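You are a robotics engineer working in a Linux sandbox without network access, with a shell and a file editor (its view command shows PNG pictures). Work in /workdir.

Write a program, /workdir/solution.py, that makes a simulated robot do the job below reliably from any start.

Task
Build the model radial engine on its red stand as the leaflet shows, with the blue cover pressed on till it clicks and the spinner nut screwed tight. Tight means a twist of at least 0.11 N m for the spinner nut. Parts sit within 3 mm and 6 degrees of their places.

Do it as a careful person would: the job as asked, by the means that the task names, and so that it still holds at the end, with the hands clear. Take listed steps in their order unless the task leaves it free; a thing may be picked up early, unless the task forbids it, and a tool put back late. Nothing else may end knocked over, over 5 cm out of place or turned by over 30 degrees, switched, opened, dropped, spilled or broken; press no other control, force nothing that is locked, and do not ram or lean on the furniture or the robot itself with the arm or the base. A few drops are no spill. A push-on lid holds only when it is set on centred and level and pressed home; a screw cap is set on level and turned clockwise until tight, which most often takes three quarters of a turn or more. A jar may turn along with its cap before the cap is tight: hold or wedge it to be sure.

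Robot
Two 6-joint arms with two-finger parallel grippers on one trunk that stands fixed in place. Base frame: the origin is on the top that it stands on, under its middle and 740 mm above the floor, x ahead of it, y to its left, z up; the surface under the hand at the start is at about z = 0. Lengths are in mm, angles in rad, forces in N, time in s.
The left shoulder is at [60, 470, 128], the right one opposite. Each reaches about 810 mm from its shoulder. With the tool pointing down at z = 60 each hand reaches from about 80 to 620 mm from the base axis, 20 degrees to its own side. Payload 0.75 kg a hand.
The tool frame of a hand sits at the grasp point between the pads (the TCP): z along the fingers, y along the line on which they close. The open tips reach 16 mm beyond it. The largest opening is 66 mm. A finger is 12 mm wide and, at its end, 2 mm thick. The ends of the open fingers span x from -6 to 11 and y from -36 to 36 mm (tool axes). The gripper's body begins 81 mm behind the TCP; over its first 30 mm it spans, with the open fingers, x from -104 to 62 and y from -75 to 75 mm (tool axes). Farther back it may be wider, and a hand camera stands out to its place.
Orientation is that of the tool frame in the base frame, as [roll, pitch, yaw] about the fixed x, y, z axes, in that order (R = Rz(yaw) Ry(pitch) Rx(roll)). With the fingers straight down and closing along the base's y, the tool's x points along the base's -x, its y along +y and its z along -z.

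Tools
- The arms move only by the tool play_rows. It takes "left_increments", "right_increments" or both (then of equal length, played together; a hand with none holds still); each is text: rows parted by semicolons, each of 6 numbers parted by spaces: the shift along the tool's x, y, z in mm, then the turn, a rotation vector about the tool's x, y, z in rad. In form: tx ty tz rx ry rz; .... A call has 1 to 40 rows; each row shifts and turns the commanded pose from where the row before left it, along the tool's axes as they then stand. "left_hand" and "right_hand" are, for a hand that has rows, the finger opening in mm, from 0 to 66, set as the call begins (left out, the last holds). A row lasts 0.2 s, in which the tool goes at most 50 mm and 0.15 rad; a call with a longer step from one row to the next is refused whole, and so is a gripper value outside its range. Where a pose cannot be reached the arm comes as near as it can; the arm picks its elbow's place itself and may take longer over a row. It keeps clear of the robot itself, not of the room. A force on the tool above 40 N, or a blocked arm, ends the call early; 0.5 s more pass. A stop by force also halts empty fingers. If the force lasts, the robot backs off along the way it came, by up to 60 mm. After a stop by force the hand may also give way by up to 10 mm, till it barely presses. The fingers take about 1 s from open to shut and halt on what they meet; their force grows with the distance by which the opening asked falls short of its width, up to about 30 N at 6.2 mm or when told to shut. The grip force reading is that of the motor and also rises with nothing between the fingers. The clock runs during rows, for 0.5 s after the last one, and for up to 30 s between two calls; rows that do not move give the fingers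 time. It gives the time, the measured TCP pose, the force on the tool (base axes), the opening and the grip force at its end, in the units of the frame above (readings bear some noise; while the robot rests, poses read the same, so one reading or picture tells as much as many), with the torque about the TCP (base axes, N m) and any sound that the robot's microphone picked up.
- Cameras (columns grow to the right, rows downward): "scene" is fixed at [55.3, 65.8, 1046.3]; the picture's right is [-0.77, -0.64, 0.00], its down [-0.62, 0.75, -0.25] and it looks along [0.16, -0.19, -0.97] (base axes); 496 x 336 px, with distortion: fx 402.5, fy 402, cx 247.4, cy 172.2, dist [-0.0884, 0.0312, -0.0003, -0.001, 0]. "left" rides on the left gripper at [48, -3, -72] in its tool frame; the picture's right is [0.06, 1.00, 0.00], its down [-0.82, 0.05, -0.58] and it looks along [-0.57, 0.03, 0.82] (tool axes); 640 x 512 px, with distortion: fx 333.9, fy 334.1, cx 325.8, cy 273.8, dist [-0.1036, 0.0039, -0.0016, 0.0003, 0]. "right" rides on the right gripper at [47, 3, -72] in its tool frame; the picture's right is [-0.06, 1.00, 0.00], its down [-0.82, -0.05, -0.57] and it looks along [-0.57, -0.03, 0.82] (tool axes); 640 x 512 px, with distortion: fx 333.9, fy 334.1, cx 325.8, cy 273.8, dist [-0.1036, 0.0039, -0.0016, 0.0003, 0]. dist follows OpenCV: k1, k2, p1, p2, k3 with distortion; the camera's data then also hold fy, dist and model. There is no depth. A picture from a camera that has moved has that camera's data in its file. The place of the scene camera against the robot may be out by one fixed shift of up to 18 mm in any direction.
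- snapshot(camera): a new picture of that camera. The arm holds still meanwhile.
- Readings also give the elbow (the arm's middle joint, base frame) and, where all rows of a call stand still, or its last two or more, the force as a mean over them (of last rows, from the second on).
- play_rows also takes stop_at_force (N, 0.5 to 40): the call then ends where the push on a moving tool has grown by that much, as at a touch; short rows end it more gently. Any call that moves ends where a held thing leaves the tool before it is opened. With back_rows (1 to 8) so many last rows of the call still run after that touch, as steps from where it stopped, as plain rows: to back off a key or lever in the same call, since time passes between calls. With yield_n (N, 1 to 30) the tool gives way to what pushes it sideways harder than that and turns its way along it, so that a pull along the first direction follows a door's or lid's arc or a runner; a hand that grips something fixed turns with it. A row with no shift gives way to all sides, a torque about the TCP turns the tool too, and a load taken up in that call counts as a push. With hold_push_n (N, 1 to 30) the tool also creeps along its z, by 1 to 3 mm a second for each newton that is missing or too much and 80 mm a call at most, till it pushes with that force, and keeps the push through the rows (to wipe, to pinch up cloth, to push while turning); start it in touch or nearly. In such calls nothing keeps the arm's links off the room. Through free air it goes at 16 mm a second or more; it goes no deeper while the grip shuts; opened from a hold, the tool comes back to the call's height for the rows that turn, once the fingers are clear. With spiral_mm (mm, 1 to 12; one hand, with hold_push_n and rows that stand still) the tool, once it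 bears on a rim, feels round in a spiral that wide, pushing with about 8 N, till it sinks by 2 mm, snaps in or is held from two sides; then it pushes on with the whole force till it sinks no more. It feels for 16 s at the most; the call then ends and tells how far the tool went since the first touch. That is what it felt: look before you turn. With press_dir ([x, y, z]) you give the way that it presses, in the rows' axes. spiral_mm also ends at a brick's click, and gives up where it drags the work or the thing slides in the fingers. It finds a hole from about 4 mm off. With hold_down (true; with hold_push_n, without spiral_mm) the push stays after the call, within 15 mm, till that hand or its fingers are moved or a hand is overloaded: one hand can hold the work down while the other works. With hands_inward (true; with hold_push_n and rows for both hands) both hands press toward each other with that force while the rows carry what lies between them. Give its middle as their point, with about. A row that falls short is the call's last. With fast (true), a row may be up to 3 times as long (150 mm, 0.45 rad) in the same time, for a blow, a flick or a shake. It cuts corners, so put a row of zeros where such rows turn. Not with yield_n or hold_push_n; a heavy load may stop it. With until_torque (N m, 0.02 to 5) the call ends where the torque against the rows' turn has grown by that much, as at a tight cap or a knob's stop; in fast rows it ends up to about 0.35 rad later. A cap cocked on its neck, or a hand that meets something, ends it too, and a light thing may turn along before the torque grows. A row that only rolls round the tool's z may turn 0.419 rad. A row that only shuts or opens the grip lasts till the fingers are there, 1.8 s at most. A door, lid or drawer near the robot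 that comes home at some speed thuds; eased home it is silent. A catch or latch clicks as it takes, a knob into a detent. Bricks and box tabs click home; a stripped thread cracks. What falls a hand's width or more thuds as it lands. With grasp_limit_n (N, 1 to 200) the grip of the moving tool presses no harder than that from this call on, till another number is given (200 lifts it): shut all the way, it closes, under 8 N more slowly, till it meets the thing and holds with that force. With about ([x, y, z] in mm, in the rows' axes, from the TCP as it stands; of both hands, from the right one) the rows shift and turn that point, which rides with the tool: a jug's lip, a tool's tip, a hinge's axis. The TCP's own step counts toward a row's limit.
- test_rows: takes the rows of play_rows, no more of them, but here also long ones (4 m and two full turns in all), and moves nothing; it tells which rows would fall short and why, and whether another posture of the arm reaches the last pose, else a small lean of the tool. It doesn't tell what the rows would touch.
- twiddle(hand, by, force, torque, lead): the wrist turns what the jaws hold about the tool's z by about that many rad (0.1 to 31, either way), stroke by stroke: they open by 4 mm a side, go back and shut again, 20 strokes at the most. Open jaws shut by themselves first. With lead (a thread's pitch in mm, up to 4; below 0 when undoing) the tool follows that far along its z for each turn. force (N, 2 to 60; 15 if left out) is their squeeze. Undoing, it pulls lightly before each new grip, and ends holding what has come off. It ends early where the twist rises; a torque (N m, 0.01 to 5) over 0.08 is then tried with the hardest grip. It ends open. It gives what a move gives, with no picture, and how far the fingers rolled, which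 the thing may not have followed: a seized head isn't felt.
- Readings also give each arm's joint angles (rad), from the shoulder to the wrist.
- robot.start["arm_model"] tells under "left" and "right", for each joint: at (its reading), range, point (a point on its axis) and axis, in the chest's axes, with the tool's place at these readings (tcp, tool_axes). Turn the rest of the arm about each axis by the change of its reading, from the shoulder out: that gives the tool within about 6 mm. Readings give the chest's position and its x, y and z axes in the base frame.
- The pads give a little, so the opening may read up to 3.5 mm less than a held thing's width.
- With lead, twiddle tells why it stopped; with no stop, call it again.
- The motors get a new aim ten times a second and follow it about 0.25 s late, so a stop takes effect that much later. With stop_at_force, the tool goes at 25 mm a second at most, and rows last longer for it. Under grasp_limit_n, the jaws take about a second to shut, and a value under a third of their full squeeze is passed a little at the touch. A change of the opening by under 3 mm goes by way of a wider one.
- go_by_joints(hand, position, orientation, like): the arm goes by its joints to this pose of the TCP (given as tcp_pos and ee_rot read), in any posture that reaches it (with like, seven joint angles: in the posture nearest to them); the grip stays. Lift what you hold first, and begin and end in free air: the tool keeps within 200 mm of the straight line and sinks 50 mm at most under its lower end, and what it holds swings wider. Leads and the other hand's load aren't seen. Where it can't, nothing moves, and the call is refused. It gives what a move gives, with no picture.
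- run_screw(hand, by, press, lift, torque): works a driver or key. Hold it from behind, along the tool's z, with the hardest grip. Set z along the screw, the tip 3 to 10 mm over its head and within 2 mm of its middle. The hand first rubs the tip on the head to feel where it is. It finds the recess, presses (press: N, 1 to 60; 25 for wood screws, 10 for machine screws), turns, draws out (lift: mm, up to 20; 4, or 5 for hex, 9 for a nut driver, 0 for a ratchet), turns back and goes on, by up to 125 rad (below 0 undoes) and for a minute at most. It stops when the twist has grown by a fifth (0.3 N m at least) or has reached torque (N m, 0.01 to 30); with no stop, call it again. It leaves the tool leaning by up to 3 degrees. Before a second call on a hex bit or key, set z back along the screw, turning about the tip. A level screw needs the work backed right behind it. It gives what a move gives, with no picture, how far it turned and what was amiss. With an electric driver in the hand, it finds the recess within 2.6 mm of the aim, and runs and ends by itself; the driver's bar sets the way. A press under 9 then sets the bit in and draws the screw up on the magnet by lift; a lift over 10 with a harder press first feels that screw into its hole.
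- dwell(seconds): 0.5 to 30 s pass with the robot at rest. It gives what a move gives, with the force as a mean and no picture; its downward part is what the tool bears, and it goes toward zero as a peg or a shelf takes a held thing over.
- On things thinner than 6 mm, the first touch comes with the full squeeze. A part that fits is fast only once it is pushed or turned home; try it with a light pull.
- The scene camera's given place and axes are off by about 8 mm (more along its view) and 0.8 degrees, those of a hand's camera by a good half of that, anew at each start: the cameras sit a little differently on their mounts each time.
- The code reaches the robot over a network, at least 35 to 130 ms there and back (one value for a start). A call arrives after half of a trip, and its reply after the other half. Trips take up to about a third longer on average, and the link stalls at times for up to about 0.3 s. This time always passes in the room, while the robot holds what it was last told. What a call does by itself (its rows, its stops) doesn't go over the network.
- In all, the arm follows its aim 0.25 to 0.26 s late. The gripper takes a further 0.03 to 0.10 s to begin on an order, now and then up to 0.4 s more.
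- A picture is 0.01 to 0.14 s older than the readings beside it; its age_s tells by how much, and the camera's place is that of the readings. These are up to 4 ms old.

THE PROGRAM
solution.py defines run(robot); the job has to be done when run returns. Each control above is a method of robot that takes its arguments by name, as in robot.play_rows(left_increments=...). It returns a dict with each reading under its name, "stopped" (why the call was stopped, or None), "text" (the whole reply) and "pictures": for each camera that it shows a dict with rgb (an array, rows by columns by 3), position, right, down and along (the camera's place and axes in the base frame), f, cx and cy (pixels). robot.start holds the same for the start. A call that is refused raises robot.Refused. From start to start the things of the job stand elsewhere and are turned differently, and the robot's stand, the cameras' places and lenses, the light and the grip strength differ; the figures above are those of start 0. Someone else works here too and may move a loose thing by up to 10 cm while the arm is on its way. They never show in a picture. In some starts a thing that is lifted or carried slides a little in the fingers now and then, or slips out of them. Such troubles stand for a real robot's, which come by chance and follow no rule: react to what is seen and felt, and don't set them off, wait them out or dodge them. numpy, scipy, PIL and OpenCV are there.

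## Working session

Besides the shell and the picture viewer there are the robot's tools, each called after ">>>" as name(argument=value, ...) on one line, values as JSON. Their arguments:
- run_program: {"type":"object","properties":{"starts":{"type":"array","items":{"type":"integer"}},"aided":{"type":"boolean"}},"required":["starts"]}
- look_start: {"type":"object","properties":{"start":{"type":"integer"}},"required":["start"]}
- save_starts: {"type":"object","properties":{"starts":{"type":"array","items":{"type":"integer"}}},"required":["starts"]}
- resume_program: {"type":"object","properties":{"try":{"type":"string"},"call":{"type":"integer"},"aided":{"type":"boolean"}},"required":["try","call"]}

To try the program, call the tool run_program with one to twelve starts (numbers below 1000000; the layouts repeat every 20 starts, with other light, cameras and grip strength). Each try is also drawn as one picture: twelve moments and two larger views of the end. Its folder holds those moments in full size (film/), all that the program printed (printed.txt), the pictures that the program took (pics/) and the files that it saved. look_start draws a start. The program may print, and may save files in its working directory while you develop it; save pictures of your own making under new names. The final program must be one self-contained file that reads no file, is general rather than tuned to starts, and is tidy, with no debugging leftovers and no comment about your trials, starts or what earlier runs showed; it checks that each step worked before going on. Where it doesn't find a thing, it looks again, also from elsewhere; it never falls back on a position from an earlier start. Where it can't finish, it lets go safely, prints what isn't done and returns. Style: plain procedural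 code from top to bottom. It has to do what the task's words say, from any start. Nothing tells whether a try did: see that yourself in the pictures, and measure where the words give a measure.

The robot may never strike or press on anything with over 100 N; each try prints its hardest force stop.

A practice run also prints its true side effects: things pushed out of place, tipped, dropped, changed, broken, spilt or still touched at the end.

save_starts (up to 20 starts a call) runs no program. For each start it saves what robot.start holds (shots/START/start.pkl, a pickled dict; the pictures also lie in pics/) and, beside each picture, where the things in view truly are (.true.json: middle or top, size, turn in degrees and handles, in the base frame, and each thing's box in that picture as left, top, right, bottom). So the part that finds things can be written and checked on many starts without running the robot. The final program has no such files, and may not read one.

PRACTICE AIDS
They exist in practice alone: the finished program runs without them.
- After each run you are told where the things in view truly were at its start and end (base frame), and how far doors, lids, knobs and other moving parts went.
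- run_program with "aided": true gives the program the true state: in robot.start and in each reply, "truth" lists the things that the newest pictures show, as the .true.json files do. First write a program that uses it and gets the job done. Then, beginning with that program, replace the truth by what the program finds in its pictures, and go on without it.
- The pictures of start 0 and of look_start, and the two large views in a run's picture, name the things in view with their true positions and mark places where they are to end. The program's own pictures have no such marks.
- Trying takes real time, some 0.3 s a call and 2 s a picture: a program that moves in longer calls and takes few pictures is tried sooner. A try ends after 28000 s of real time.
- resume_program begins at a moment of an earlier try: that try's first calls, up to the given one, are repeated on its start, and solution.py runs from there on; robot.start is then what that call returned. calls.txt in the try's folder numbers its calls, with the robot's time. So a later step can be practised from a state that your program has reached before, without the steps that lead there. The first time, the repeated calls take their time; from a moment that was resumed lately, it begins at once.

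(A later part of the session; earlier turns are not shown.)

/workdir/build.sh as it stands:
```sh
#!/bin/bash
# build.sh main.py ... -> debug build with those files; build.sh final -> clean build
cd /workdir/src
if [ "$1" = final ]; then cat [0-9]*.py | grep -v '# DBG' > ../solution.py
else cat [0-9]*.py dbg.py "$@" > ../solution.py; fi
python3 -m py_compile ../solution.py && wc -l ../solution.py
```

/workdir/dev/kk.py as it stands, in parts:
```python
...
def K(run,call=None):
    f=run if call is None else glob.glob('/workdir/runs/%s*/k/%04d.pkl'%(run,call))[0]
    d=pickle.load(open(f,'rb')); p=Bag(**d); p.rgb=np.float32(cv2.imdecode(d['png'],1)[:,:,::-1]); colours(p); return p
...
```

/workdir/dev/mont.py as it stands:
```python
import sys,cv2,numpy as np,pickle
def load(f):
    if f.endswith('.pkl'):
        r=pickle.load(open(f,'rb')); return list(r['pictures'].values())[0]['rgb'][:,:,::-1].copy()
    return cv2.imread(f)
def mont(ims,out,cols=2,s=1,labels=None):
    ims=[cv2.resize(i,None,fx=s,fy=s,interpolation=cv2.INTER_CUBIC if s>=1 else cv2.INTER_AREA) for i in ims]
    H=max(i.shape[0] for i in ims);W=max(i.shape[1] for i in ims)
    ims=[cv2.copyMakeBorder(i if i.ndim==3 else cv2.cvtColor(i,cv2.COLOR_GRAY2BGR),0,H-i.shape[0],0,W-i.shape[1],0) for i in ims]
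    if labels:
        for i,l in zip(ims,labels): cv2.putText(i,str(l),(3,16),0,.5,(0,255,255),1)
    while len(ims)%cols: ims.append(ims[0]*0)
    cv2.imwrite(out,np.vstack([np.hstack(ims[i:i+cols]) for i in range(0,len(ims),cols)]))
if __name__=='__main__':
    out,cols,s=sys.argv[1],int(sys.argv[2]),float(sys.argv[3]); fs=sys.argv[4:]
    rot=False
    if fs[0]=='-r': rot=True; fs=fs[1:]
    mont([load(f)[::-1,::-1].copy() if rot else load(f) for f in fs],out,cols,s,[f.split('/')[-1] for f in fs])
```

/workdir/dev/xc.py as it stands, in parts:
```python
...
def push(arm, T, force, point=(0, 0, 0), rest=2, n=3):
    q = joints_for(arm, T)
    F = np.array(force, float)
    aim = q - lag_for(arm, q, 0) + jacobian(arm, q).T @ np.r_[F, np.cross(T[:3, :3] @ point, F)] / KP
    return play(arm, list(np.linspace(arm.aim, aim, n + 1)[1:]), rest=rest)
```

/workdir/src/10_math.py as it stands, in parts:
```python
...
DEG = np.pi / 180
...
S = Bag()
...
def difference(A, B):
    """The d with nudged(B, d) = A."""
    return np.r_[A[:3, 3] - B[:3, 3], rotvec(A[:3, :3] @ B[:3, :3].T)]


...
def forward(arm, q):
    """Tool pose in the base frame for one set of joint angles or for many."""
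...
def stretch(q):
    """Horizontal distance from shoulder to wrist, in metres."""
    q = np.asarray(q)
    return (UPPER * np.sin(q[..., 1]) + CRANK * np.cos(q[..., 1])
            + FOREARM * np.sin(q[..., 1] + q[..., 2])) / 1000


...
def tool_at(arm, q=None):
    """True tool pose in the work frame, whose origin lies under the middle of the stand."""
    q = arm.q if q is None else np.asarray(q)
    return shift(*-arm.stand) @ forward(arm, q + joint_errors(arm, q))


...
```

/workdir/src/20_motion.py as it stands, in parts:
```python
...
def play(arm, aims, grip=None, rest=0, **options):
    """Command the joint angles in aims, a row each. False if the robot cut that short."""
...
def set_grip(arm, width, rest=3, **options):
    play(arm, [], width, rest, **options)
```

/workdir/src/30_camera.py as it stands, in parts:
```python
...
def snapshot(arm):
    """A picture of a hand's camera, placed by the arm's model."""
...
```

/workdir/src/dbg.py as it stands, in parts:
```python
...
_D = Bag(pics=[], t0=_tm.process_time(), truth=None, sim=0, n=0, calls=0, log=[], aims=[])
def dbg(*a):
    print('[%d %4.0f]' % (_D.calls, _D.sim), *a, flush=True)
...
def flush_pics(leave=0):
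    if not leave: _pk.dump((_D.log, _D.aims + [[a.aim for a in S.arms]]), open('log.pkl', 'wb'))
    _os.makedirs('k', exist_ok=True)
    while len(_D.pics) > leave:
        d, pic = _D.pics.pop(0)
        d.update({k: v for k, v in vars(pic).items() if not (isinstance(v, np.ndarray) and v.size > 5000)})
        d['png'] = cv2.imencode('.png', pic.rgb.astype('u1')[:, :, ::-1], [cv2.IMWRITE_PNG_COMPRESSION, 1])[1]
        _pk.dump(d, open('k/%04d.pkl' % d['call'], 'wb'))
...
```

```bash
cd /workdir; grep -v -E "^(left_|right_|chest|fingers|strokes|stopped)" runs/007_start16/printed.txt | grep -v " grid " | sed 's/array//g; s/  */ /g' | cut -c1-190
```

```text
[4 6] stand [ 20. -50. 0.] 0.82 0.26
[4 6] right share 0.97 misfit [0.03] zero [ 1.35 0.42 0.22 -4.82 -0.85 -1.93] stand [371.13 -49.76 0.01] mount [-0.23 0.13 2.31]
[6 9] stand [ 0. -10. 0.] 0.67 0.29
[6 9] right share 0.93 misfit [0.28 0.27] zero [ 1.06 -0.26 0.33 -5.05 -0.3 -2.33] stand [376.4 -59.72 0.03] mount [-3.1 -6.42 7.28]
[8 12] stand [0. 0. 0.] 0.67 0.21
[8 12] right share 0.94 misfit [0.55 0.77 0.53] zero [ 1.66 -0.11 0.11 -4.89 -0.25 -1.72] stand [372.59 -55.1 0.03] mount [-3.64 -4.99 7.29]
[10 16] stand [0. 0. 0.] 0.6 0.21
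[10 16] right share 0.93 misfit [0.66 0.65 0.62 0.4 ] zero [ 1.63 -0.07 0.05 -4.91 -0.22 -1.78] stand [372.92 -55.19 0.03] mount [-3.61 -4.98 7.33]
[12 19] stand [0. 0. 0.] 0.73 0.26
[12 19] right share 0.95 misfit [0.52 0.75 0.76 0.46 0.81] zero [ 1.61 -0.14 0.11 -4.88 -0.25 -1.8 ] stand [372.97 -55.35 0.04] mount [-3.75 -5.07 7.27]
[14 22] stand [0. 0. 0.] 0.79 0.24
[14 22] right share 0.98 misfit [0.57 0.81 0.7 0.55 0.87 0.58] zero [ 1.6 -0.03 0.01 -4.86 -0.26 -1.81] stand [373.28 -54.69 0.11] mount [-4.01 -5.03 6.81]
[92 115] pick exhaust ring tool [ 29.61 -255.42 32.82] [-0.39 0.51 0.42 -0.33 -0.32 0.1 ] w 25.9 sq 0.1 F [2.0, 1.1, 6.5] lag [ 7.52 -0.59 2.58 -10.04 -3.05 11.17]
[93 117] pick exhaust ring tool [ 29.2 -254.87 32.37] [-0.8 1.05 -0.03 -0.04 -0.37 0.17] w 9.2 sq 23.6 F [3.2, 0.7, 7.7] lag [ 6.78 -0.46 5.79 -2. -6.11 2.6 ]
[94 117] TRUE exhaust ring [(([ 25., -196., 23.]), -87.0, 0)]
[96 119] TRUE exhaust ring [(([ 23., -197., 47.]), -87.0, 0)]
[96 119] pick exhaust ring tool [ 26.76 -255.89 57.38] w 9.2 sq 23.8 F None lag [ 4.71 31.05 23.9 4.64 -14.53 -4.47]
[103 129] put exhaust ring tool [-11.52 -58.68 87.52] [ 0.01 0.15 0.12 -0.1 0.03 -0.53] w 9.2 sq 24.3 F None lag [ 3.19 31.4 -1.62 -2.68 2.21 8.98]
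[103 129] TRUE exhaust ring [(([-2., -1., 77.]), -101.0, 0)]
[104 130] put exhaust ring tool [-12.37 -58.13 79.09] [-0.84 0.71 -0.3 -0.06 -0.04 0.18] w 9.2 sq 23.8 F [2.6, 2.6, 6.3] lag [ 4.98 5.59 0.1 -3.31 1.8 4.03]
[105 132] put exhaust ring tool [-12.21 -58.27 71.75] [-0.68 0.56 0.35 0.01 -0.13 0.17] w 9.2 sq 24.0 F [2.6, 1.7, 6.0] lag [ 4.66 3.72 0.88 -3.6 0.99 3.89]
[106 133] put exhaust ring tool [-12.58 -58.4 60.08] [-1.05 0.43 -0.32 0.06 0.09 0.03] w 9.2 sq 24.1 F [1.0, 1.9, 4.6] lag [3.85 4.69 1.93 0.41 1.19 3.67]
[107 135] put exhaust ring tool [-11.17 -57.43 47.44] [ 0.36 1.41 5.04 0.62 -0.21 -0.09] w 9.2 sq 23.7 F [1.9, -0.2, 11.9] lag [ 0.71 -4.4 -1.61 4.47 3.5 1.95]
[108 137] put exhaust ring tool [-10.63 -57.34 47.15] [ 0.9 1.5 4.75 0.48 -0.42 -0.47] w 9.2 sq 23.3 F [6.5, 3.3, 7.7] lag [ 1.91 7.06 1.61 0.89 -4.16 11.82]
[109 137] TRUE exhaust ring [(([ 0., 0., 38.]), -102.0, 1)]
[113 142] TRUE exhaust ring [(([ 0., 0., 38.]), -102.0, 0)]
[117 150] stand [ 20. -50. 0.] 0.23 0.21
[117 150] no sighting 0.9664302600472813
[119 153] stand [ 20. -50. 0.] 0.48 0.13
[119 153] left share 0.97 misfit [0.02] zero [ 0.48 -0.25 -0.09 1.43 1.84 -0.89] stand [369.81 -45.64 -0.01] mount [-0.04 -0.04 -2.28]
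[119 153] not in range [-0.99 0.97 0.2 0.26 1.96 1.59]
[121 156] stand [0. 0. 0.] 0.49 0.15
[121 156] left share 0.99 misfit [0.26 0.24] zero [ 0.08 -0.26 0.15 1.78 1.73 -1.27] stand [370.74 -44.55 -0.01] mount [ 2.66 2.23 -3.22]
[123 159] stand [0. 0. 0.] 0.35 0.11
[123 159] left share 0.99 misfit [0.37 0.74 0.45] zero [-0.09 -0.58 0.62 1.69 1.61 -1.45] stand [367.27 -44.87 0.01] mount [ 2.07 0.76 -3.58]
[123 159] not in range [-0.96 0.96 0.19 -0.35 1.8 -2.09]
[124 159] TRUE finned cylinder [(([-131., 244., 25.]), -2.0, 0)]
[128 170] TRUE finned cylinder [(([-131., 244., 25.]), -2.0, 0)]
[133 178] pick finned cylinder tool [-115.7 242.33 31.58] [ 1.31 -1.18 0.58 -0.02 -0.09 -0.25] w 44.0 sq 0.1 F [1.1, -3.3, 6.5] lag [-0.63 5.48 -6.4 1.43 4.71 0.16]
[134 180] pick finned cylinder tool [-115.89 243.63 31.41] [ 1.12 0.12 0.41 0.27 -0.05 -0.19] w 24.0 sq 24.2 F [-0.8, 0.8, 5.4] lag [-0.26 5.1 -5.15 4.43 8.39 -2.42]
[135 180] TRUE finned cylinder [(([-131., 243., 25.]), -3.0, 1)]
[137 182] TRUE finned cylinder [(([-133., 244., 52.]), -3.0, 1)]
[137 182] pick finned cylinder tool [-118.83 245.14 58.33] w 24.0 sq 23.6 F None lag [-3.44 28.77 17.42 2.65 -5.66 1.2 ]
[145 195] put finned cylinder tool [-15.73 65.04 87.68] [-0.71 -0.77 -1.32 0.14 0.3 0.06] w 24.0 sq 23.7 F None lag [ -1.02 55.34 -13.52 -4.7 14.85 -5.6 ]
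[145 195] TRUE finned cylinder [(([-12., 52., 81.]), 102.0, 1)]
[146 196] put finned cylinder tool [-14.69 65.81 76.3 ] [ 0.33 -0. 1.1 0.03 -0.05 -0.09] w 24.0 sq 23.9 F [4.6, -7.0, 6.6] lag [-0.41 11.71 -3.73 -0.93 5.93 -0.25]
[147 198] put finned cylinder tool [-14.64 66.01 67.9 ] [ 0.39 0.2 1.9 -0.09 -0.07 -0.14] w 24.0 sq 24.1 F [1.9, -3.5, 8.2] lag [ 0.85 6.3 -1.18 1.06 4.46 5.67]
[148 200] put finned cylinder tool [-14.93 66.31 66.62] [ 0.09 0.5 0.62 0.08 -0.03 -0.14] w 24.0 sq 23.4 F [-8.7, 12.2, -1.9] lag [ 0.18 15.77 0.32 -4.28 -1.63 2.54]
[149 200] TRUE finned cylinder [(([-11., 53., 60.]), 102.0, 0)]
[153 205] TRUE finned cylinder [(([-12., 52., 59.]), 103.0, 2)]
[154 205] TRUE finned cylinder [(([ 32., 177., 27.]), -145.0, 4)]
[158 212] TRUE finned cylinder [(([ 19., 119., 25.]), -131.0, 0)]
[165 223] pick finned cylinder tool [ 7.56 102.35 31.68] [ 1.68 -1.55 0.68 0.15 0.02 -0.03] w 44.0 sq 0.1 F [4.0, -4.6, 6.3] lag [ -0.18 17.64 -18.87 2.39 14.44 -0.49]
[166 225] pick finned cylinder tool [ 6.76 102.16 30.67] [ 0.88 -1.75 -0.33 0.11 0.06 -0.15] w 24.0 sq 23.2 F [6.7, -9.9, 9.3] lag [ -1.23 17.52 -15.14 1.28 10.67 0.9 ]
[167 225] TRUE finned cylinder [(([ 21., 118., 25.]), -129.0, 0)]
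[169 227] TRUE finned cylinder [(([ 20., 121., 47.]), -130.0, 1)]
[169 227] pick finned cylinder tool [ 4.36 104.39 53.01] w 24.0 sq 23.8 F None lag [-5.06 49.09 14.23 2.62 -5.02 -3.36]
[170 230] not in range [-0.91 0.97 0.18 -0.03 1.97 -1.79]
[179 255] unsettled [ 0.76 -1.2 4.11] [-0.31 -0.15 0.03]
[180 255] put finned cylinder tool [45.3 59.04 85.01] [-0.53 1.57 -3.99 0.35 0.18 -0.04] w 24.0 sq 24.2 F None lag [ 0.48 -13.9 58.89 2.57 -32.76 5.21]
[180 255] TRUE finned cylinder [(([30., 42., 80.]), 52.0, 1)]
[181 256] put finned cylinder tool [46.48 57.64 75.71] [ 0.65 0.17 0.51 -0.37 -0.37 0.12] w 24.0 sq 23.8 F [20.9, -25.8, 7.5] lag [ 1.14 26.94 24.62 2.21 -17.7 1.01]
[182 258] put finned cylinder tool [45.56 56.78 59.71] [-0.27 -0.69 -6.29 -0.26 -0.18 0.48] w 24.0 sq 24.1 F [5.1, -8.5, 3.8] lag [ -0.35 3.46 34.56 0.61 -30.79 -11.59]
[183 259] put finned cylinder tool [46.15 60.89 60.07] [ 0.32 3.42 -5.93 0.76 -0.27 0.08] w 24.0 sq 24.0 F [13.7, -18.7, 6.9] lag [ -0.04 9.8 37.46 -2.75 -21.92 -1.68]
[184 259] TRUE finned cylinder [(([35., 49., 63.]), 53.0, 31)]
[188 265] TRUE finned cylinder [(([52., 82., 38.]), 64.0, 74)]
[195 278] unsettled [-0.04 0.65 3.46] [ 0.21 -0.2 0. ]
[196 280] pick blue cover tool [ -79.42 -133.64 43.7 ] [-1.07 1.23 -0.8 0.14 -0.01 -0.03] w 50.2 sq 0.0 F [0.6, 0.1, 5.8] lag [ 2.7 4.82 1.59 2.07 -2.4 1.39]
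[197 282] pick blue cover tool [ -79.41 -133.71 43.02] [-1.06 1.16 -1.48 0.05 -0.06 -0.03] w 30.5 sq 24.0 F [5.4, 5.1, 9.7] lag [ 3.54 6.25 2.19 -0.1 -3.87 3.29]
[198 282] TRUE blue cover [(([ -80., -135., 28.]), -90.0, 0)]
[200 285] TRUE blue cover [(([ -82., -138., 54.]), -90.0, 1)]
[200 285] pick blue cover tool [ -82.12 -136.89 69.09] w 30.5 sq 24.3 F None lag [ 7.34 31.97 24.41 1.66 -11.35 7.66]
[209 297] unsettled [ 0.66 -1.08 -0.32] [-0.17 0.09 -0.63]
[210 297] put blue cover tool [ 0.63 1.81 165.74] [-1.02 0.68 0.24 0.23 -0.16 0.53] w 30.5 sq 23.8 F None lag [-0.08 14.54 21.79 1.38 -5.71 3.13]
[210 297] TRUE blue cover [(([ 0., 0., 150.]), -89.0, 0)]
[211 299] put blue cover tool [ 0.62 1.65 152.56] [-1.03 0.53 -4.94 -0.26 0.12 0.06] w 30.5 sq 23.7 F [7.0, 9.5, 6.4] lag [ 4.77 11.17 12.19 -0.7 -7.46 -2.46]
[212 300] put blue cover tool [ 0.13 1.01 144.14] [-1.52 -0.12 -5.36 -0.56 0.39 -0.01] w 30.5 sq 23.9 F [17.9, 22.5, 5.3] lag [ 4.59 43.32 7.37 -2.18 0.89 6.6 ]
[213 302] put blue cover tool [ 0.85 1.79 117.15] [-0.8 0.66 -5.15 -0.04 0.03 -0.03] w 30.5 sq 24.3 F [10.5, 14.8, 1.6] lag [ 3.1 30.04 13.09 -0.29 -12.28 4.74]
[214 305] put blue cover tool [ 0.82 1.83 94.47] [-0.83 0.7 0.97 0.09 -0.1 -0.07] w 30.5 sq 23.9 F [4.4, 5.1, 6.3] lag [ 3.17 6.47 0.66 -0.5 1.57 5.66]
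[215 306] put blue cover tool [ 0.74 1.75 94.12] [-0.91 0.62 0.62 -0.06 -0.19 0.05] w 30.5 sq 24.2 F [1.3, 2.9, 2.8] lag [ 3.35 13.55 -0.03 3.18 -0.19 2.98]
[216 306] TRUE blue cover [(([ 0., 0., 79.]), -90.0, 0)]
[217 308] reply play_rows None {'heard': 'snap'}
[217 308] put blue cover tool [ 0.76 1.85 92.11] [-0.89 0.72 -1.39 -0.03 -0.44 0.09] w 30.5 sq 24.5 F [5.4, 9.6, 5.3] lag [ 4.67 4.71 3.24 6.42 -10.67 4.04]
[218 310] put blue cover tool [ 0.86 1.85 92.01] [-0.79 0.72 -1.49 -0.03 -0.44 0.09] w 30.5 sq 24.3 F [5.2, 9.6, 9.7] lag [ 4.52 -2.84 -2.21 12.91 -10.65 3.88]
[219 311] put blue cover tool [ 0.8 1.79 91.82] [-0.85 0.66 -1.68 -0.24 -0.73 0.11] w 30.5 sq 24.1 F [10.2, 15.8, 17.4] lag [ 6.96 -10.91 -6.39 13.02 -11.34 7.04]
[220 313] put blue cover tool [ 0.52 1.73 90.3 ] [-1.13 0.6 -3.2 -0.44 -0.93 0.13] w 30.5 sq 24.9 F [8.2, 15.8, 17.9] lag [ 9.21 -18.19 -7.49 14.47 -15.25 9.64]
[221 314] put blue cover tool [ 0.15 1.36 89.39] [-1.5 0.23 -4.11 -0.65 -1.13 0.27] w 30.5 sq 24.1 F [-6.0, -2.0, 12.3] lag [ 11.26 -28.91 -9.31 17.53 -18.09 10.14]
[222 314] TRUE blue cover [(([ 0., 0., 77.]), -90.0, 0)]
[226 319] TRUE blue cover [(([ 0., 0., 77.]), -90.0, 0)]
[232 329] unsettled [0.18 0.13 3.08] [-0.11 -0.13 0.12]
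[233 332] pick ignition ring tool [ -82.72 -229.35 35.39] [-0.37 1.52 0.39 0.1 -0.22 -0.07] w 59.7 sq 0.1 F [4.0, -0.4, 8.2] lag [ 4.36 0.12 0.03 0.63 -0.45 5.33]
[234 334] pick ignition ring tool [ -82.94 -229.33 34.79] [-0.59 1.54 -0.21 0.11 -0.21 -0.06] w 44.0 sq 24.0 F [-0.4, -0.5, 7.1] lag [ 4.77 1.07 1.4 0.8 -2.8 5.48]
[235 334] TRUE ignition ring [(([ -84., -232., 23.]), -90.0, 0)]
[237 336] TRUE ignition ring [(([ -87., -234., 50.]), -90.0, 0)]
[237 336] pick ignition ring tool [ -85.59 -231.83 61.98] w 44.0 sq 24.5 F None lag [ 7.9 26.25 18.72 -1.6 -5.99 12.09]
[246 350] unsettled [0.46 0.34 6.86] [ 0.28 -0.18 -0.01]
[247 350] put ignition ring tool [ 0.82 0.11 149.14] [-0.83 -1.02 -6.86 -0.19 0.21 -0.01] w 44.0 sq 23.9 F None lag [ 1.49 32.21 23.3 -1.8 -13.59 3.95]
[247 350] TRUE ignition ring [(([ 0., -2., 137.]), -90.0, 0)]
[248 351] put ignition ring tool [ 1.01 0.52 142.24] [-0.64 -0.61 -5.76 -0.29 0.24 0.11] w 44.0 sq 23.9 F [8.4, 8.7, 5.7] lag [-0.79 10.18 16.63 2.24 -9.24 -2.28]
[249 352] put ignition ring tool [ 1.48 1.22 137.64] [-0.17 0.09 -2.36 -0.26 0.22 -0.22] w 44.0 sq 24.2 F [15.9, 19.3, 5.4] lag [ 0.95 42.87 -1.87 1.09 4.6 0.16]
[250 354] put ignition ring tool [ 1.23 0.99 115.66] [-0.42 -0.14 -2.54 -0.18 0.09 0.15] w 44.0 sq 23.7 F [10.8, 12.2, 5.1] lag [ 0.84 25.17 4.62 -0.45 -1.09 2.08]
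[251 356] put ignition ring tool [ 1.38 1.94 94.78] [-0.27 0.81 1.78 0.19 -0.18 -0.19] w 44.0 sq 24.1 F [4.3, 3.9, 6.5] lag [ 1.88 5.8 -0.88 -0.76 1.44 3.35]
[252 358] put ignition ring tool [ 1.26 1.74 93.37] [-0.39 0.61 0.37 0.24 -0.15 -0.16] w 44.0 sq 23.5 F [4.3, 5.1, 3.2] lag [ 1.11 15.76 6.45 3.7 -6.15 3.86]
[253 358] TRUE ignition ring [(([ 0., -1., 81.]), -90.0, 0)]
[257 363] TRUE ignition ring [(([ 0., 0., 78.]), -90.0, 0)]
[257 363] TRUE gear housing [(([-218., -156., 9.]), 68.0, 0)]
[264 376] pick gear housing tool [-217.07 -153.55 17.46] [-0.72 1.32 0.46 0.28 0. 0. ] w 50.0 sq 0.1 F [1.9, 2.5, 7.5] lag [ 3.08 -0.13 -0.82 1.04 -0.43 5. ]
[265 378] pick gear housing tool [-217.27 -153.93 16.57] [-0.92 0.94 -0.43 0.16 0. 0.01] w 31.1 sq 23.6 F [0.4, -1.6, 7.0] lag [ 3.83 2.19 0.32 -0.06 -1.92 6.36]
[266 378] TRUE gear housing [(([-218., -156., 9.]), 68.0, 0)]
[268 380] TRUE gear housing [(([-217., -159., 37.]), 69.0, 1)]
[268 380] pick gear housing tool [-217.5 -157.11 43.88] w 31.1 sq 24.5 F None lag [ 9.31 26.17 18.65 0.84 -10.55 13.89]
[277 394] unsettled [2. 0.29 1.92] [-0.03 -0.43 -0.01]
[278 394] put gear housing tool [ -0.69 0.88 154.23] [-2.34 -0.25 -1.77 0.11 0.42 -0.06] w 30.8 sq 23.7 F None lag [ 3.3 35.58 21.91 2.92 -13.17 6.25]
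[278 394] TRUE gear housing [(([ -1., -1., 146.]), 74.0, 0)]
[279 396] put gear housing tool [ 1.8 1.17 143.42] [ 0.15 0.04 -4.58 -0.13 0.13 0.02] w 30.8 sq 24.4 F [7.2, 8.8, 7.2] lag [ 0.43 11.79 9.88 2.39 -7.54 3.26]
[280 397] put gear housing tool [ 1.61 0.96 137.04] [-0.04 -0.17 -2.96 -0.26 0.14 -0.28] w 30.8 sq 24.0 F [15.9, 20.1, 3.8] lag [-0.45 41.38 2.72 -0.1 0.6 2.57]
[281 398] put gear housing tool [ 0.96 2.05 121.6 ] [-0.7 0.92 -3.2 0.05 0.08 0.05] w 30.8 sq 23.7 F [1.8, 3.0, -2.5] lag [ 1.6 33.45 6.65 1.19 -6.49 4.52]
[282 400] put gear housing tool [ 1.28 1.88 103.91] [-0.37 0.75 -0.09 0.13 -0. 0.05] w 30.8 sq 24.0 F [5.6, 6.7, 9.6] lag [1.8 8.73 0.24 2.36 0.16 0.43]
[283 402] put gear housing tool [ 1.18 1.88 103.91] [-0.47 0.75 -0.09 0.13 -0. 0.05] w 30.8 sq 24.2 F [6.7, 8.7, 5.1] lag [ 1.05 18.81 2.59 4.68 -2.3 0.07]
[284 402] TRUE gear housing [(([ 0., 0., 96.]), 74.0, 0)]
[288 407] TRUE gear housing [(([ 0., 0., 96.]), 74.0, 0)]
[294 416] unsettled [0.9 0.05 3.28] [ 0.26 -0.17 -0.03]
[295 419] pick wooden propeller tool [-142.25 50.8 36.33] [-0.25 0.8 0.33 0.31 -0.08 -0.09] w 45.9 sq 0.1 F [3.2, 3.7, 4.9] lag [ 1.51 5.93 2.24 1.34 -3.6 2.24]
[296 421] pick wooden propeller tool [-142.14 50.8 35.63] [-0.14 0.8 -0.37 0.19 -0.07 0.02] w 24.6 sq 24.4 F [1.2, 0.8, 6.3] lag [ 1.55 8.32 0.47 0.68 -2.18 0.63]
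[297 421] TRUE wooden propeller [(([-142., 48., 24.]), -90.0, 0)]
[299 423] TRUE wooden propeller [(([-143., 45., 47.]), -90.0, 1)]
[299 423] pick wooden propeller tool [-143.99 45.96 58.79] w 24.6 sq 24.4 F None lag [ 0.05 37.57 30.53 5.13 -11.65 0.92]
[308 436] unsettled [ 0.28 -0.32 1.99] [-0.15 -0.11 0.22]
[309 436] put wooden propeller tool [ -1.03 0.48 155.16] [-1.03 -1.52 -1.84 0.21 0.13 -0.19] w 24.6 sq 24.0 F None lag [ 0.63 -3.05 28.81 6.04 -13.53 6.24]
[309 436] TRUE wooden propeller [(([ 0., 0., 143.]), -90.0, 1)]
[310 437] put wooden propeller tool [ -0.57 2.34 148.66] [-0.57 0.34 -0.34 0. 0.03 0.03] w 24.6 sq 23.9 F [0.2, -0.6, 3.5] lag [-1.03 8.62 1.25 2.47 1.46 4.47]
[311 439] put wooden propeller tool [ -0.08 2.53 138.65] [-0.08 0.53 -2.35 -0.05 0.09 0. ] w 24.6 sq 23.6 F [11.4, 14.4, 7.2] lag [ 1.78 29.68 2.06 1.19 -1.42 1.72]
[312 440] put wooden propeller tool [ -0.18 2.42 134.95] [-0.18 0.42 -1.65 -0.05 0.09 0.07] w 24.6 sq 24.1 F [14.2, 18.0, 6.1] lag [ 2.21 40. 0.72 2.66 0.53 1.98]
[313 441] put wooden propeller tool [ -0.1 2.52 125.07] [-0.1 0.52 2.07 0.07 -0.03 0.06] w 24.6 sq 24.1 F [12.8, 15.3, 12.6] lag [ 1.1 23.49 -7.01 0.82 8.01 -1.62]
[314 443] put wooden propeller tool [ -0.1 2.42 125.06] [-0.1 0.42 2.06 0.29 -0.15 0.04] w 24.6 sq 24.1 F [9.7, 10.8, 9.5] lag [ 0.28 14.7 2.57 4.17 -1.98 -0.46]
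[315 443] TRUE wooden propeller [(([ 0., 0., 113.]), -90.0, 0)]
[319 448] TRUE wooden propeller [(([ 0., 0., 113.]), -90.0, 0)]
[325 458] pick hub spacer tool [-151.48 -124.01 34.53] [-1.48 1.99 -0.47 0.21 0.13 0.34] w 41.6 sq 0.1 F [1.1, 3.1, 6.0] lag [ 6.17 5.27 -1.71 2.7 -0.71 -0.31]
[326 460] pick hub spacer tool [-151.19 -124.07 33.95] [-1.19 1.93 -1.05 0.21 0.02 0.35] w 21.6 sq 23.7 F [4.9, 5.4, 12.6] lag [ 6.33 6.23 -0.63 0.61 -3.69 0.99]
[327 460] TRUE hub spacer [(([-151., -128., 22.]), -90.0, 0)]
[329 463] TRUE hub spacer [(([-151., -131., 49.]), -90.0, 1)]
[329 463] pick hub spacer tool [-152.62 -129.05 60.58] w 21.6 sq 23.9 F None lag [ 2.53 28.58 21.93 5.7 -6.52 -4.32]
[338 476] unsettled [-0.96 -1.24 -1.29] [-0.25 0.53 -0.02]
[339 476] put hub spacer tool [ 0.36 1.47 157.46] [ 0.36 -0.53 1.46 0.28 -0.4 -0.06] w 21.6 sq 24.2 F None lag [ -1.61 6.45 34.57 1.64 -19.57 -2.1 ]
[339 476] TRUE hub spacer [(([ 1., -1., 143.]), -90.0, 0)]
[340 478] put hub spacer tool [ -0.41 3.46 140.04] [-0.41 1.46 -2.76 0.13 0.03 0.09] w 21.6 sq 23.7 F [6.0, 6.3, 5.3] lag [ 1.52 11.5 4.32 0.01 -6.37 1.14]
[341 479] put hub spacer tool [ -0.51 3.56 137.94] [-0.51 1.56 3.94 0.42 -0.15 0.05] w 21.6 sq 23.7 F [16.2, 21.5, 8.9] lag [ 3.7 34.45 -8.25 4.22 5.86 0.69]
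[342 481] put hub spacer tool [ -0.52 3.45 137.84] [-0.52 1.45 3.84 0.75 -0.33 0.1 ] w 21.6 sq 24.0 F [5.2, 6.1, 5.6] lag [ 1.22 9.71 5.35 6.48 -8.15 -0.6 ]
[343 481] TRUE hub spacer [(([ 0., -1., 123.]), -90.0, 1)]
[347 486] TRUE hub spacer [(([ 0., 0., 123.]), -90.0, 1)]
[353 496] unsettled [-0.28 -1.43 0.9 ] [ 0.07 0.02 -0.03]
[354 498] pick spinner nut tool [-150.58 -182.82 35.04] [-0.58 1.18 -0.46 0.17 0.21 0.32] w 43.5 sq 0.1 F [0.1, 2.6, 7.0] lag [ 2.24 3.85 -1.43 5.55 0.66 -5.8 ]
[355 500] pick spinner nut tool [-150.68 -182.91 34.84] [-0.68 1.09 -0.66 0.17 0.21 0.32] w 25.1 sq 23.9 F [-0.3, -0.1, 7.4] lag [ 2.31 3.94 -0.66 5.62 -0.19 -5.84]
[356 500] TRUE spinner nut [(([-150., -183., 30.]), -90.0, 0)]
[358 503] TRUE spinner nut [(([-152., -186., 57.]), -91.0, 1)]
[358 503] pick spinner nut tool [-152.14 -185.25 61.82] w 25.1 sq 24.3 F None lag [ 5.69 28.76 17.84 3.09 -8.49 4. ]
[367 516] unsettled [1.27 0.28 2.79] [ 0.29 -0.11 -0.08]
[368 516] put spinner nut tool [ -1.26 -0.07 153.77] [-1.26 -0.07 -2.73 -0.27 0.04 0.02] w 25.1 sq 23.8 F None lag [ 0.03 27.92 10.56 0.21 -10.5 5.73]
[368 516] TRUE spinner nut [(([ 0., -2., 148.]), -86.0, 0)]
[369 517] put spinner nut tool [ -2.65 0.98 150.95] [-2.65 0.98 0.45 0.12 -0.09 0.17] w 24.8 sq 23.8 F [13.7, 17.5, 8.5] lag [ 7.38 25.59 9.67 -1.95 -3.6 6.21]
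[370 518] put spinner nut tool [ -2.06 0.98 149.75] [-2.06 0.98 3.25 0.34 -0.2 0.26] w 24.8 sq 23.9 F [10.8, 16.7, 17.5] lag [6.21 0.2 3.82 0.82 0.03 3.46]
[371 520] put spinner nut tool [ -2.05 0.98 149.77] [-2.05 0.98 3.27 0.39 -0.32 0.33] w 24.8 sq 24.1 F [12.5, 17.0, 15.4] lag [ 4.41 8.74 8.74 2.94 -5.4 -1.37]
[372 520] TRUE spinner nut [(([ 0., 1., 145.]), -80.0, 0)]
[373 560] reply twiddle the grip shut on nothing {'fingers rolled': 2.461, 'strokes': 4}
[373 560] time_s: 560.5
[373 560] put spinner nut tool [-16.32 12.63 155.95] w 0.0 sq 18.7 F [-3.2, -1.9, -1.0] lag [ 39.94 17.42 -26.34 2.09 23.16 1495.93]
[374 560] TRUE spinner nut [(([ 0., 0., 145.]), -108.0, 0)]
[374 560] TRUE wooden propeller [(([ 0., 0., 113.]), -90.0, 0)]
[375 563] reply twiddle the jaws are shut, and hold nothing {'fingers rolled': 0.0, 'strokes': 0}
[375 563] time_s: 562.7
[375 563] put spinner nut tool [-16.05 12.54 156.31] w 0.0 sq 18.6 F [-1.8, -2.0, -1.0] lag [ 39.68 17.31 -26.16 2.09 23.11 1495.66]
[376 563] TRUE spinner nut [(([ 0., 0., 145.]), -108.0, 0)]
[376 563] TRUE wooden propeller [(([ 0., 0., 113.]), -90.0, 0)]
[377 565] reply twiddle the jaws are shut, and hold nothing {'fingers rolled': 0.0, 'strokes': 0}
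[377 565] time_s: 564.9
[377 565] put spinner nut tool [-15.85 12.51 156.42] w 0.0 sq 18.6 F [-1.9, -1.5, -0.8] lag [ 39.52 17.63 -27.04 2.1 23.69 1495.55]
[378 565] TRUE spinner nut [(([ 0., 0., 145.]), -108.0, 0)]
[378 565] TRUE wooden propeller [(([ 0., 0., 113.]), -90.0, 0)]
```

View /workdir/runs/007_start16/film.png

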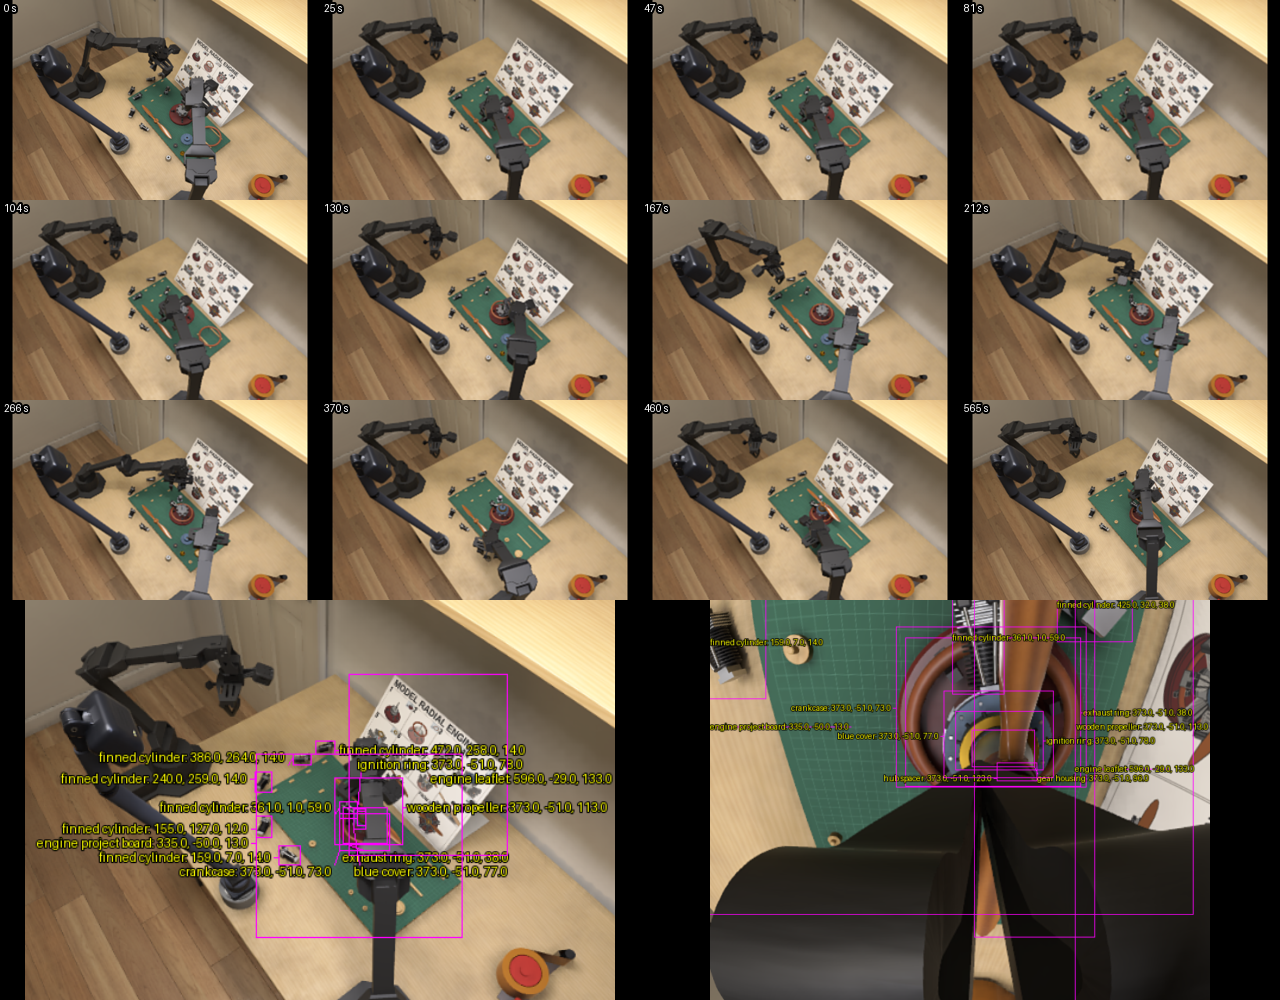

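```bash
cd /workdir
cat > /tmp/g.py <<'EOF'
from kk import *
log,aims=pickle.load(open('/workdir/runs/007_start16/log.pkl','rb'))
arm=Bag(shoulder=np.array([60,-470,128.]))
def jac(q):
    T=forward(arm,q); return np.array([difference(forward(arm,q+1e-5*e),T) for e in np.eye(6)]).T*1e5
rows=[l for l in log if l[2]=='right' and l[4]=='dyn']
X=[];Y=[]
pa=None
for l in rows[1:]:
    aim=aims[l[0]][1]; tau=jac(l[5]).T@np.r_[l[6][:3],l[6][3:]*1e3]/1e3
    X.append(l[5]-aim);Y.append(tau)
    if l[3]=='play_rows':
        if pa is not None: print('step',(aim-pa)*1e3)
        pa=aim
    if l[0]<50: print('    ',l[0],(l[5]-aim)*1e3,tau)
X=np.array(X);Y=np.array(Y)
for j in range(6):
    A=np.c_[X[:,j],np.ones(len(X))]; c=np.linalg.lstsq(A,Y[:,j],rcond=None)[0]; print(j,c,-c[1]/c[0]*1e3,np.std(A@c-Y[:,j]))
print(rows[3][5],stretch(rows[3][5]))
EOF
./py /tmp/g.py
```

```text
     16 [-0.83 39.17 10.91  3.1  -3.1   0.64] [-0.37  2.49  0.65 -0.18 -1.03 -0.03]
     17 [-0.49 38.84  9.63  3.06 -1.53  1.11] [-0.52  2.8   1.34 -0.26 -0.71 -0.02]
     18 [ 0.47 37.07 10.29  2.05 -3.23  3.37] [-0.37  2.5   0.81 -0.1  -0.9   0.06]
step [ -0.42  22.99  10.05  14.7    0.04 -18.2 ]
     19 [ 1.81 13.99  1.32 -1.05 -3.26  3.61] [-0.19 -1.45 -2.54 -0.1  -1.24 -0.01]
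     20 [ 0.92 13.27  3.23  2.69 -4.83  1.7 ] [ 0.06 -0.83 -1.74  0.03 -1.03  0.02]
     21 [ 0.86 14.16  2.7   2.71 -2.95  1.64] [ 0.23 -0.92 -1.63  0.07 -0.88 -0.03]
step [  3.51 -34.8    3.72 -12.15   0.76  10.77]
     22 [ 0.95 39.36 -1.35  1.56 -0.25 -1.61] [-0.51  0.42 -3.83  0.04 -3.14  0.05]
     23 [ 2.11 38.83 -1.    0.66  1.65 -0.19] [-0.21  0.34 -3.33  0.13 -2.66  0.01]
     24 [ 2.44 38.07 -0.66  0.65  2.04  0.17] [-0.48  0.41 -3.06 -0.05 -2.48 -0.01]
step [ -7.81  19.46 -14.03  -0.82  -3.08   2.11]
     25 [ 8.72 18.56 11.93 -1.37  5.21  0.29] [0.28 1.38 2.56 0.02 1.38 0.01]
     26 [ 5.5  17.86 12.29  0.45  4.12  0.64] [ 0.46  1.68  2.82  0.    1.36 -0.03]
     27 [ 5.46 17.32 11.99  0.39  2.72  0.65] [ 0.67  1.57  1.99  0.11  0.79 -0.03]
step [ 4.42 -1.95 19.38 13.7   0.24  0.07]
     28 [ 0.82 19.73 -5.94 -0.26  1.65  3.14] [-0.19 -1.06 -3.37 -0.05 -2.    0.  ]
     29 [ 0.68 19.39 -4.68  1.63  1.33  5.47] [-0.61 -1.18 -3.36 -0.28 -1.94 -0.01]
     30 [ 1.59 19.32 -3.54  1.71  2.43  6.3 ] [-0.05 -0.84 -2.53 -0.01 -1.52 -0.03]
step [  1.02   0.26 -17.24  -4.15  -2.56  -6.8 ]
     31 [ 2.62 18.14 15.09  2.12  2.99 11.98] [-0.43  1.54  2.28 -0.18  1.02  0.06]
     32 [ 2.64 18.59 13.44  2.09  4.18 12.11] [-0.19  1.16  1.79 -0.05  0.85  0.04]
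     33 [ 3.58 18.74 12.05 -0.75  4.4   9.82] [-0.36  1.61  2.31 -0.15  1.    0.04]
step [-2.84 25.03 15.98 -5.82  0.74  0.23]
     34 [ 5.24 -1.64  3.61  0.38 -0.32  3.68] [-0.23 -2.17 -2.08  0.11 -0.25  0.02]
     35 [ 4.6  -0.48  3.82  1.38  1.05  2.73] [ 0.25 -1.97 -2.04  0.33 -0.35  0.02]
     36 [4.2  0.21 3.52 0.5  2.33 4.53] [ 0.26 -2.08 -1.69  0.33 -0.01 -0.  ]
step [  1.52 -27.58 -10.85   8.52  -5.51   6.03]
     37 [ 3.55 26.8  15.48  0.29  2.44 -0.77] [ 0.53  2.34  2.34 -0.04  0.56 -0.09]
     38 [ 3.48 26.84 14.05  0.7   2.93 -0.83] [ 0.69  2.11  1.79  0.06  0.26 -0.07]
     39 [ 3.34 26.45 12.5   0.61  2.63 -0.82] [ 0.02  1.72  1.41 -0.2   0.19 -0.06]
step [ -7.14  24.74   7.91 -10.41  10.39 -11.29]
     40 [ 4.17  1.82  5.45  4.1  -5.94  6.83] [ 0.13 -2.23 -2.9   0.37 -1.08  0.08]
     41 [ 3.68  1.08  7.85  4.14 -7.56  6.2 ] [ 0.41 -2.26 -2.36  0.48 -0.63  0.06]
     42 [ 3.73  1.57  7.83  3.24 -6.24  6.46] [ 0.04 -1.65 -1.71  0.24 -0.48  0.06]
step [  3.53 -34.12  -6.74   8.91 -10.33  -0.13]
     43 [ 0.25 35.02 14.83 -4.79  3.09  1.45] [-0.09  2.63  1.16 -0.16 -0.37 -0.  ]
     44 [ 0.86 33.79 14.38 -6.24  2.96  2.52] [-0.18  2.43  1.65 -0.22 -0.05  0.  ]
     45 [ 1.39 33.53 12.35 -5.38  3.39  2.99] [-0.33  2.29  1.37 -0.27 -0.16  0.02]
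step [ 0.96  2.41 -7.19 -3.46  1.09 12.4 ]
     46 [ 0.03 30.41 19.18 -1.08 -1.19 -3.01] [-0.15  2.97  1.95 -0.2   0.06  0.01]
     47 [-0.24 29.81 18.32 -0.21 -1.52 -3.41] [-0.32  2.66  1.67 -0.27 -0.03 -0.02]
     48 [ 0.51 29.58 16.5  -1.69 -1.29 -2.16] [ 0.29  2.77  1.42 -0.04 -0.24 -0.07]
step [-2.87 37.18  5.49 -7.6   5.29  5.1 ]
     49 [ 2.62 -4.27 12.37  0.47 -7.61 -0.01] [-0.18 -0.73  0.61  0.    0.64  0.04]
step [ 3.37  0.62  2.7   5.12 -0.14  1.36]
step [  7.12 -24.73   5.16   1.16  -1.45  -4.19]
step [-7.48 13.72 -0.93  6.95 -6.63 -1.14]
step [  7.18  11.67 -13.93  -1.09  13.86   4.56]
step [-10.9    0.24  17.5   -0.66  -8.02 -14.5 ]
step [  9.14  -2.45 -12.48  -4.54  -0.6   13.97]
step [-10.66  -9.58   6.96  -8.17   4.42 -18.3 ]
step [ 10.04 -10.96   6.29   0.6    1.95   1.01]
step [-5.79 -4.12  0.74  7.94 -9.32  3.5 ]
step [  7.61 -10.22 -16.83  -4.38   5.24   6.25]
step [-1.1  16.73  3.28  1.99  3.71  1.45]
step [ 2.09 -9.55  5.28  2.9   0.48 -9.62]
0 [73.58 -0.21] 2.8293764774578736 0.25644982384225906
1 [77.94 -1.18] 15.098216479992347 1.1041868995563489
2 [287.3   -2.42] 8.424374374151467 1.4731073960307193
3 [ 6.9  -0.01] 1.9868456772724266 0.18520444821999918
4 [ 5.08 -0.4 ] 78.06247616413762 1.2842689252676158
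5 [ 5.86 -0.  ] 0.761799294051805 0.03295475078372819
[1.07 0.17 1.67 0.08 1.29 1.13] 0.3989551623840763
```

```bash
cd /workdir; cat > dev/x3.py <<'EOF'

def tt():
    return [(t['name'][:4], t['centre'], t['yaw'], t['tilt']) for t in _D.truth or [] if t['name'][:4] in ('spin', 'wood', 'cran', 'hub ')]
def spin(arm, by, step=.15, **o):
    n = int(abs(by) / step) + 1
    ok = play(arm, [arm.aim + [0, 0, 0, 0, 0, by * (i + 1) / n] for i in range(n)], rest=1, **o)
    r = _D.last
    dbg('q6 %.2f' % arm.q[5], tool_at(arm)[:3, 3], 'w', arm.width, 'T', r['right_ft_torque'], 'lag', (arm.q - arm.aim) * 1e3, tt())
    return ok
def run(robot):
    S.robot, S.arms, S.clicks, S.settles = robot, [], 0, []
    log, aims = _pk.load(open('/workdir/runs/007_start16/log.pkl', 'rb'))
    k = _pk.load(open('/workdir/runs/007_start16/k/0372.pkl', 'rb'))
    R = Bag(name='right', side=-1, shoulder=np.array([60., -470, 128.]), drift=np.zeros(6), band=np.zeros((2, 6)), sightings=[], grip=0, load=None)
    R.zero, R.flex, R.stand, R.mount = np.array([1.6, -.03, .01, -4.86, -.26, -1.81]) * DEG, .015, k['stand'], k['mount']
    R.given_mount = k['mount'] @ np.eye(4); R.given_mount[:3, 3] -= [-4.01, -5.03, 6.81]
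    S.arms.append(R); R.aim = aims[372][1]; R.q = k['q']
    try:
        spin(R, 0.001)
        for stroke in range(4):
            while R.aim[5] < 2.7:
                if not spin(R, min(.9, 2.71 - R.aim[5])): return
                if R.q[5] - R.aim[5] < -.03: dbg('TIGHT?'); break
            else:
                T = tool_at(R); push(R, T, (0, 0, 0)); set_grip(R, 36, 3); snapshot(R)
                spin(R, -5.4, .145); set_grip(R, 0, 5); push(R, tool_at(R), (0, 0, -2)); snapshot(R)
                continue
            break
        spin(R, -.02); set_grip(R, 36, 3); snapshot(R); spin(R, .001)
    finally:
        flush_pics()
EOF
./build.sh ../dev/xc.py ../dev/x3.py; sed -n 370,375p runs/007_start16/calls.txt | cut -c1-200
```

```text
622 ../solution.py
370 518.5 s play_rows
371 520.1 s play_rows
372 520.2 s snapshot
373 560.5 s twiddle
374 560.6 s snapshot
375 562.7 s twiddle
```

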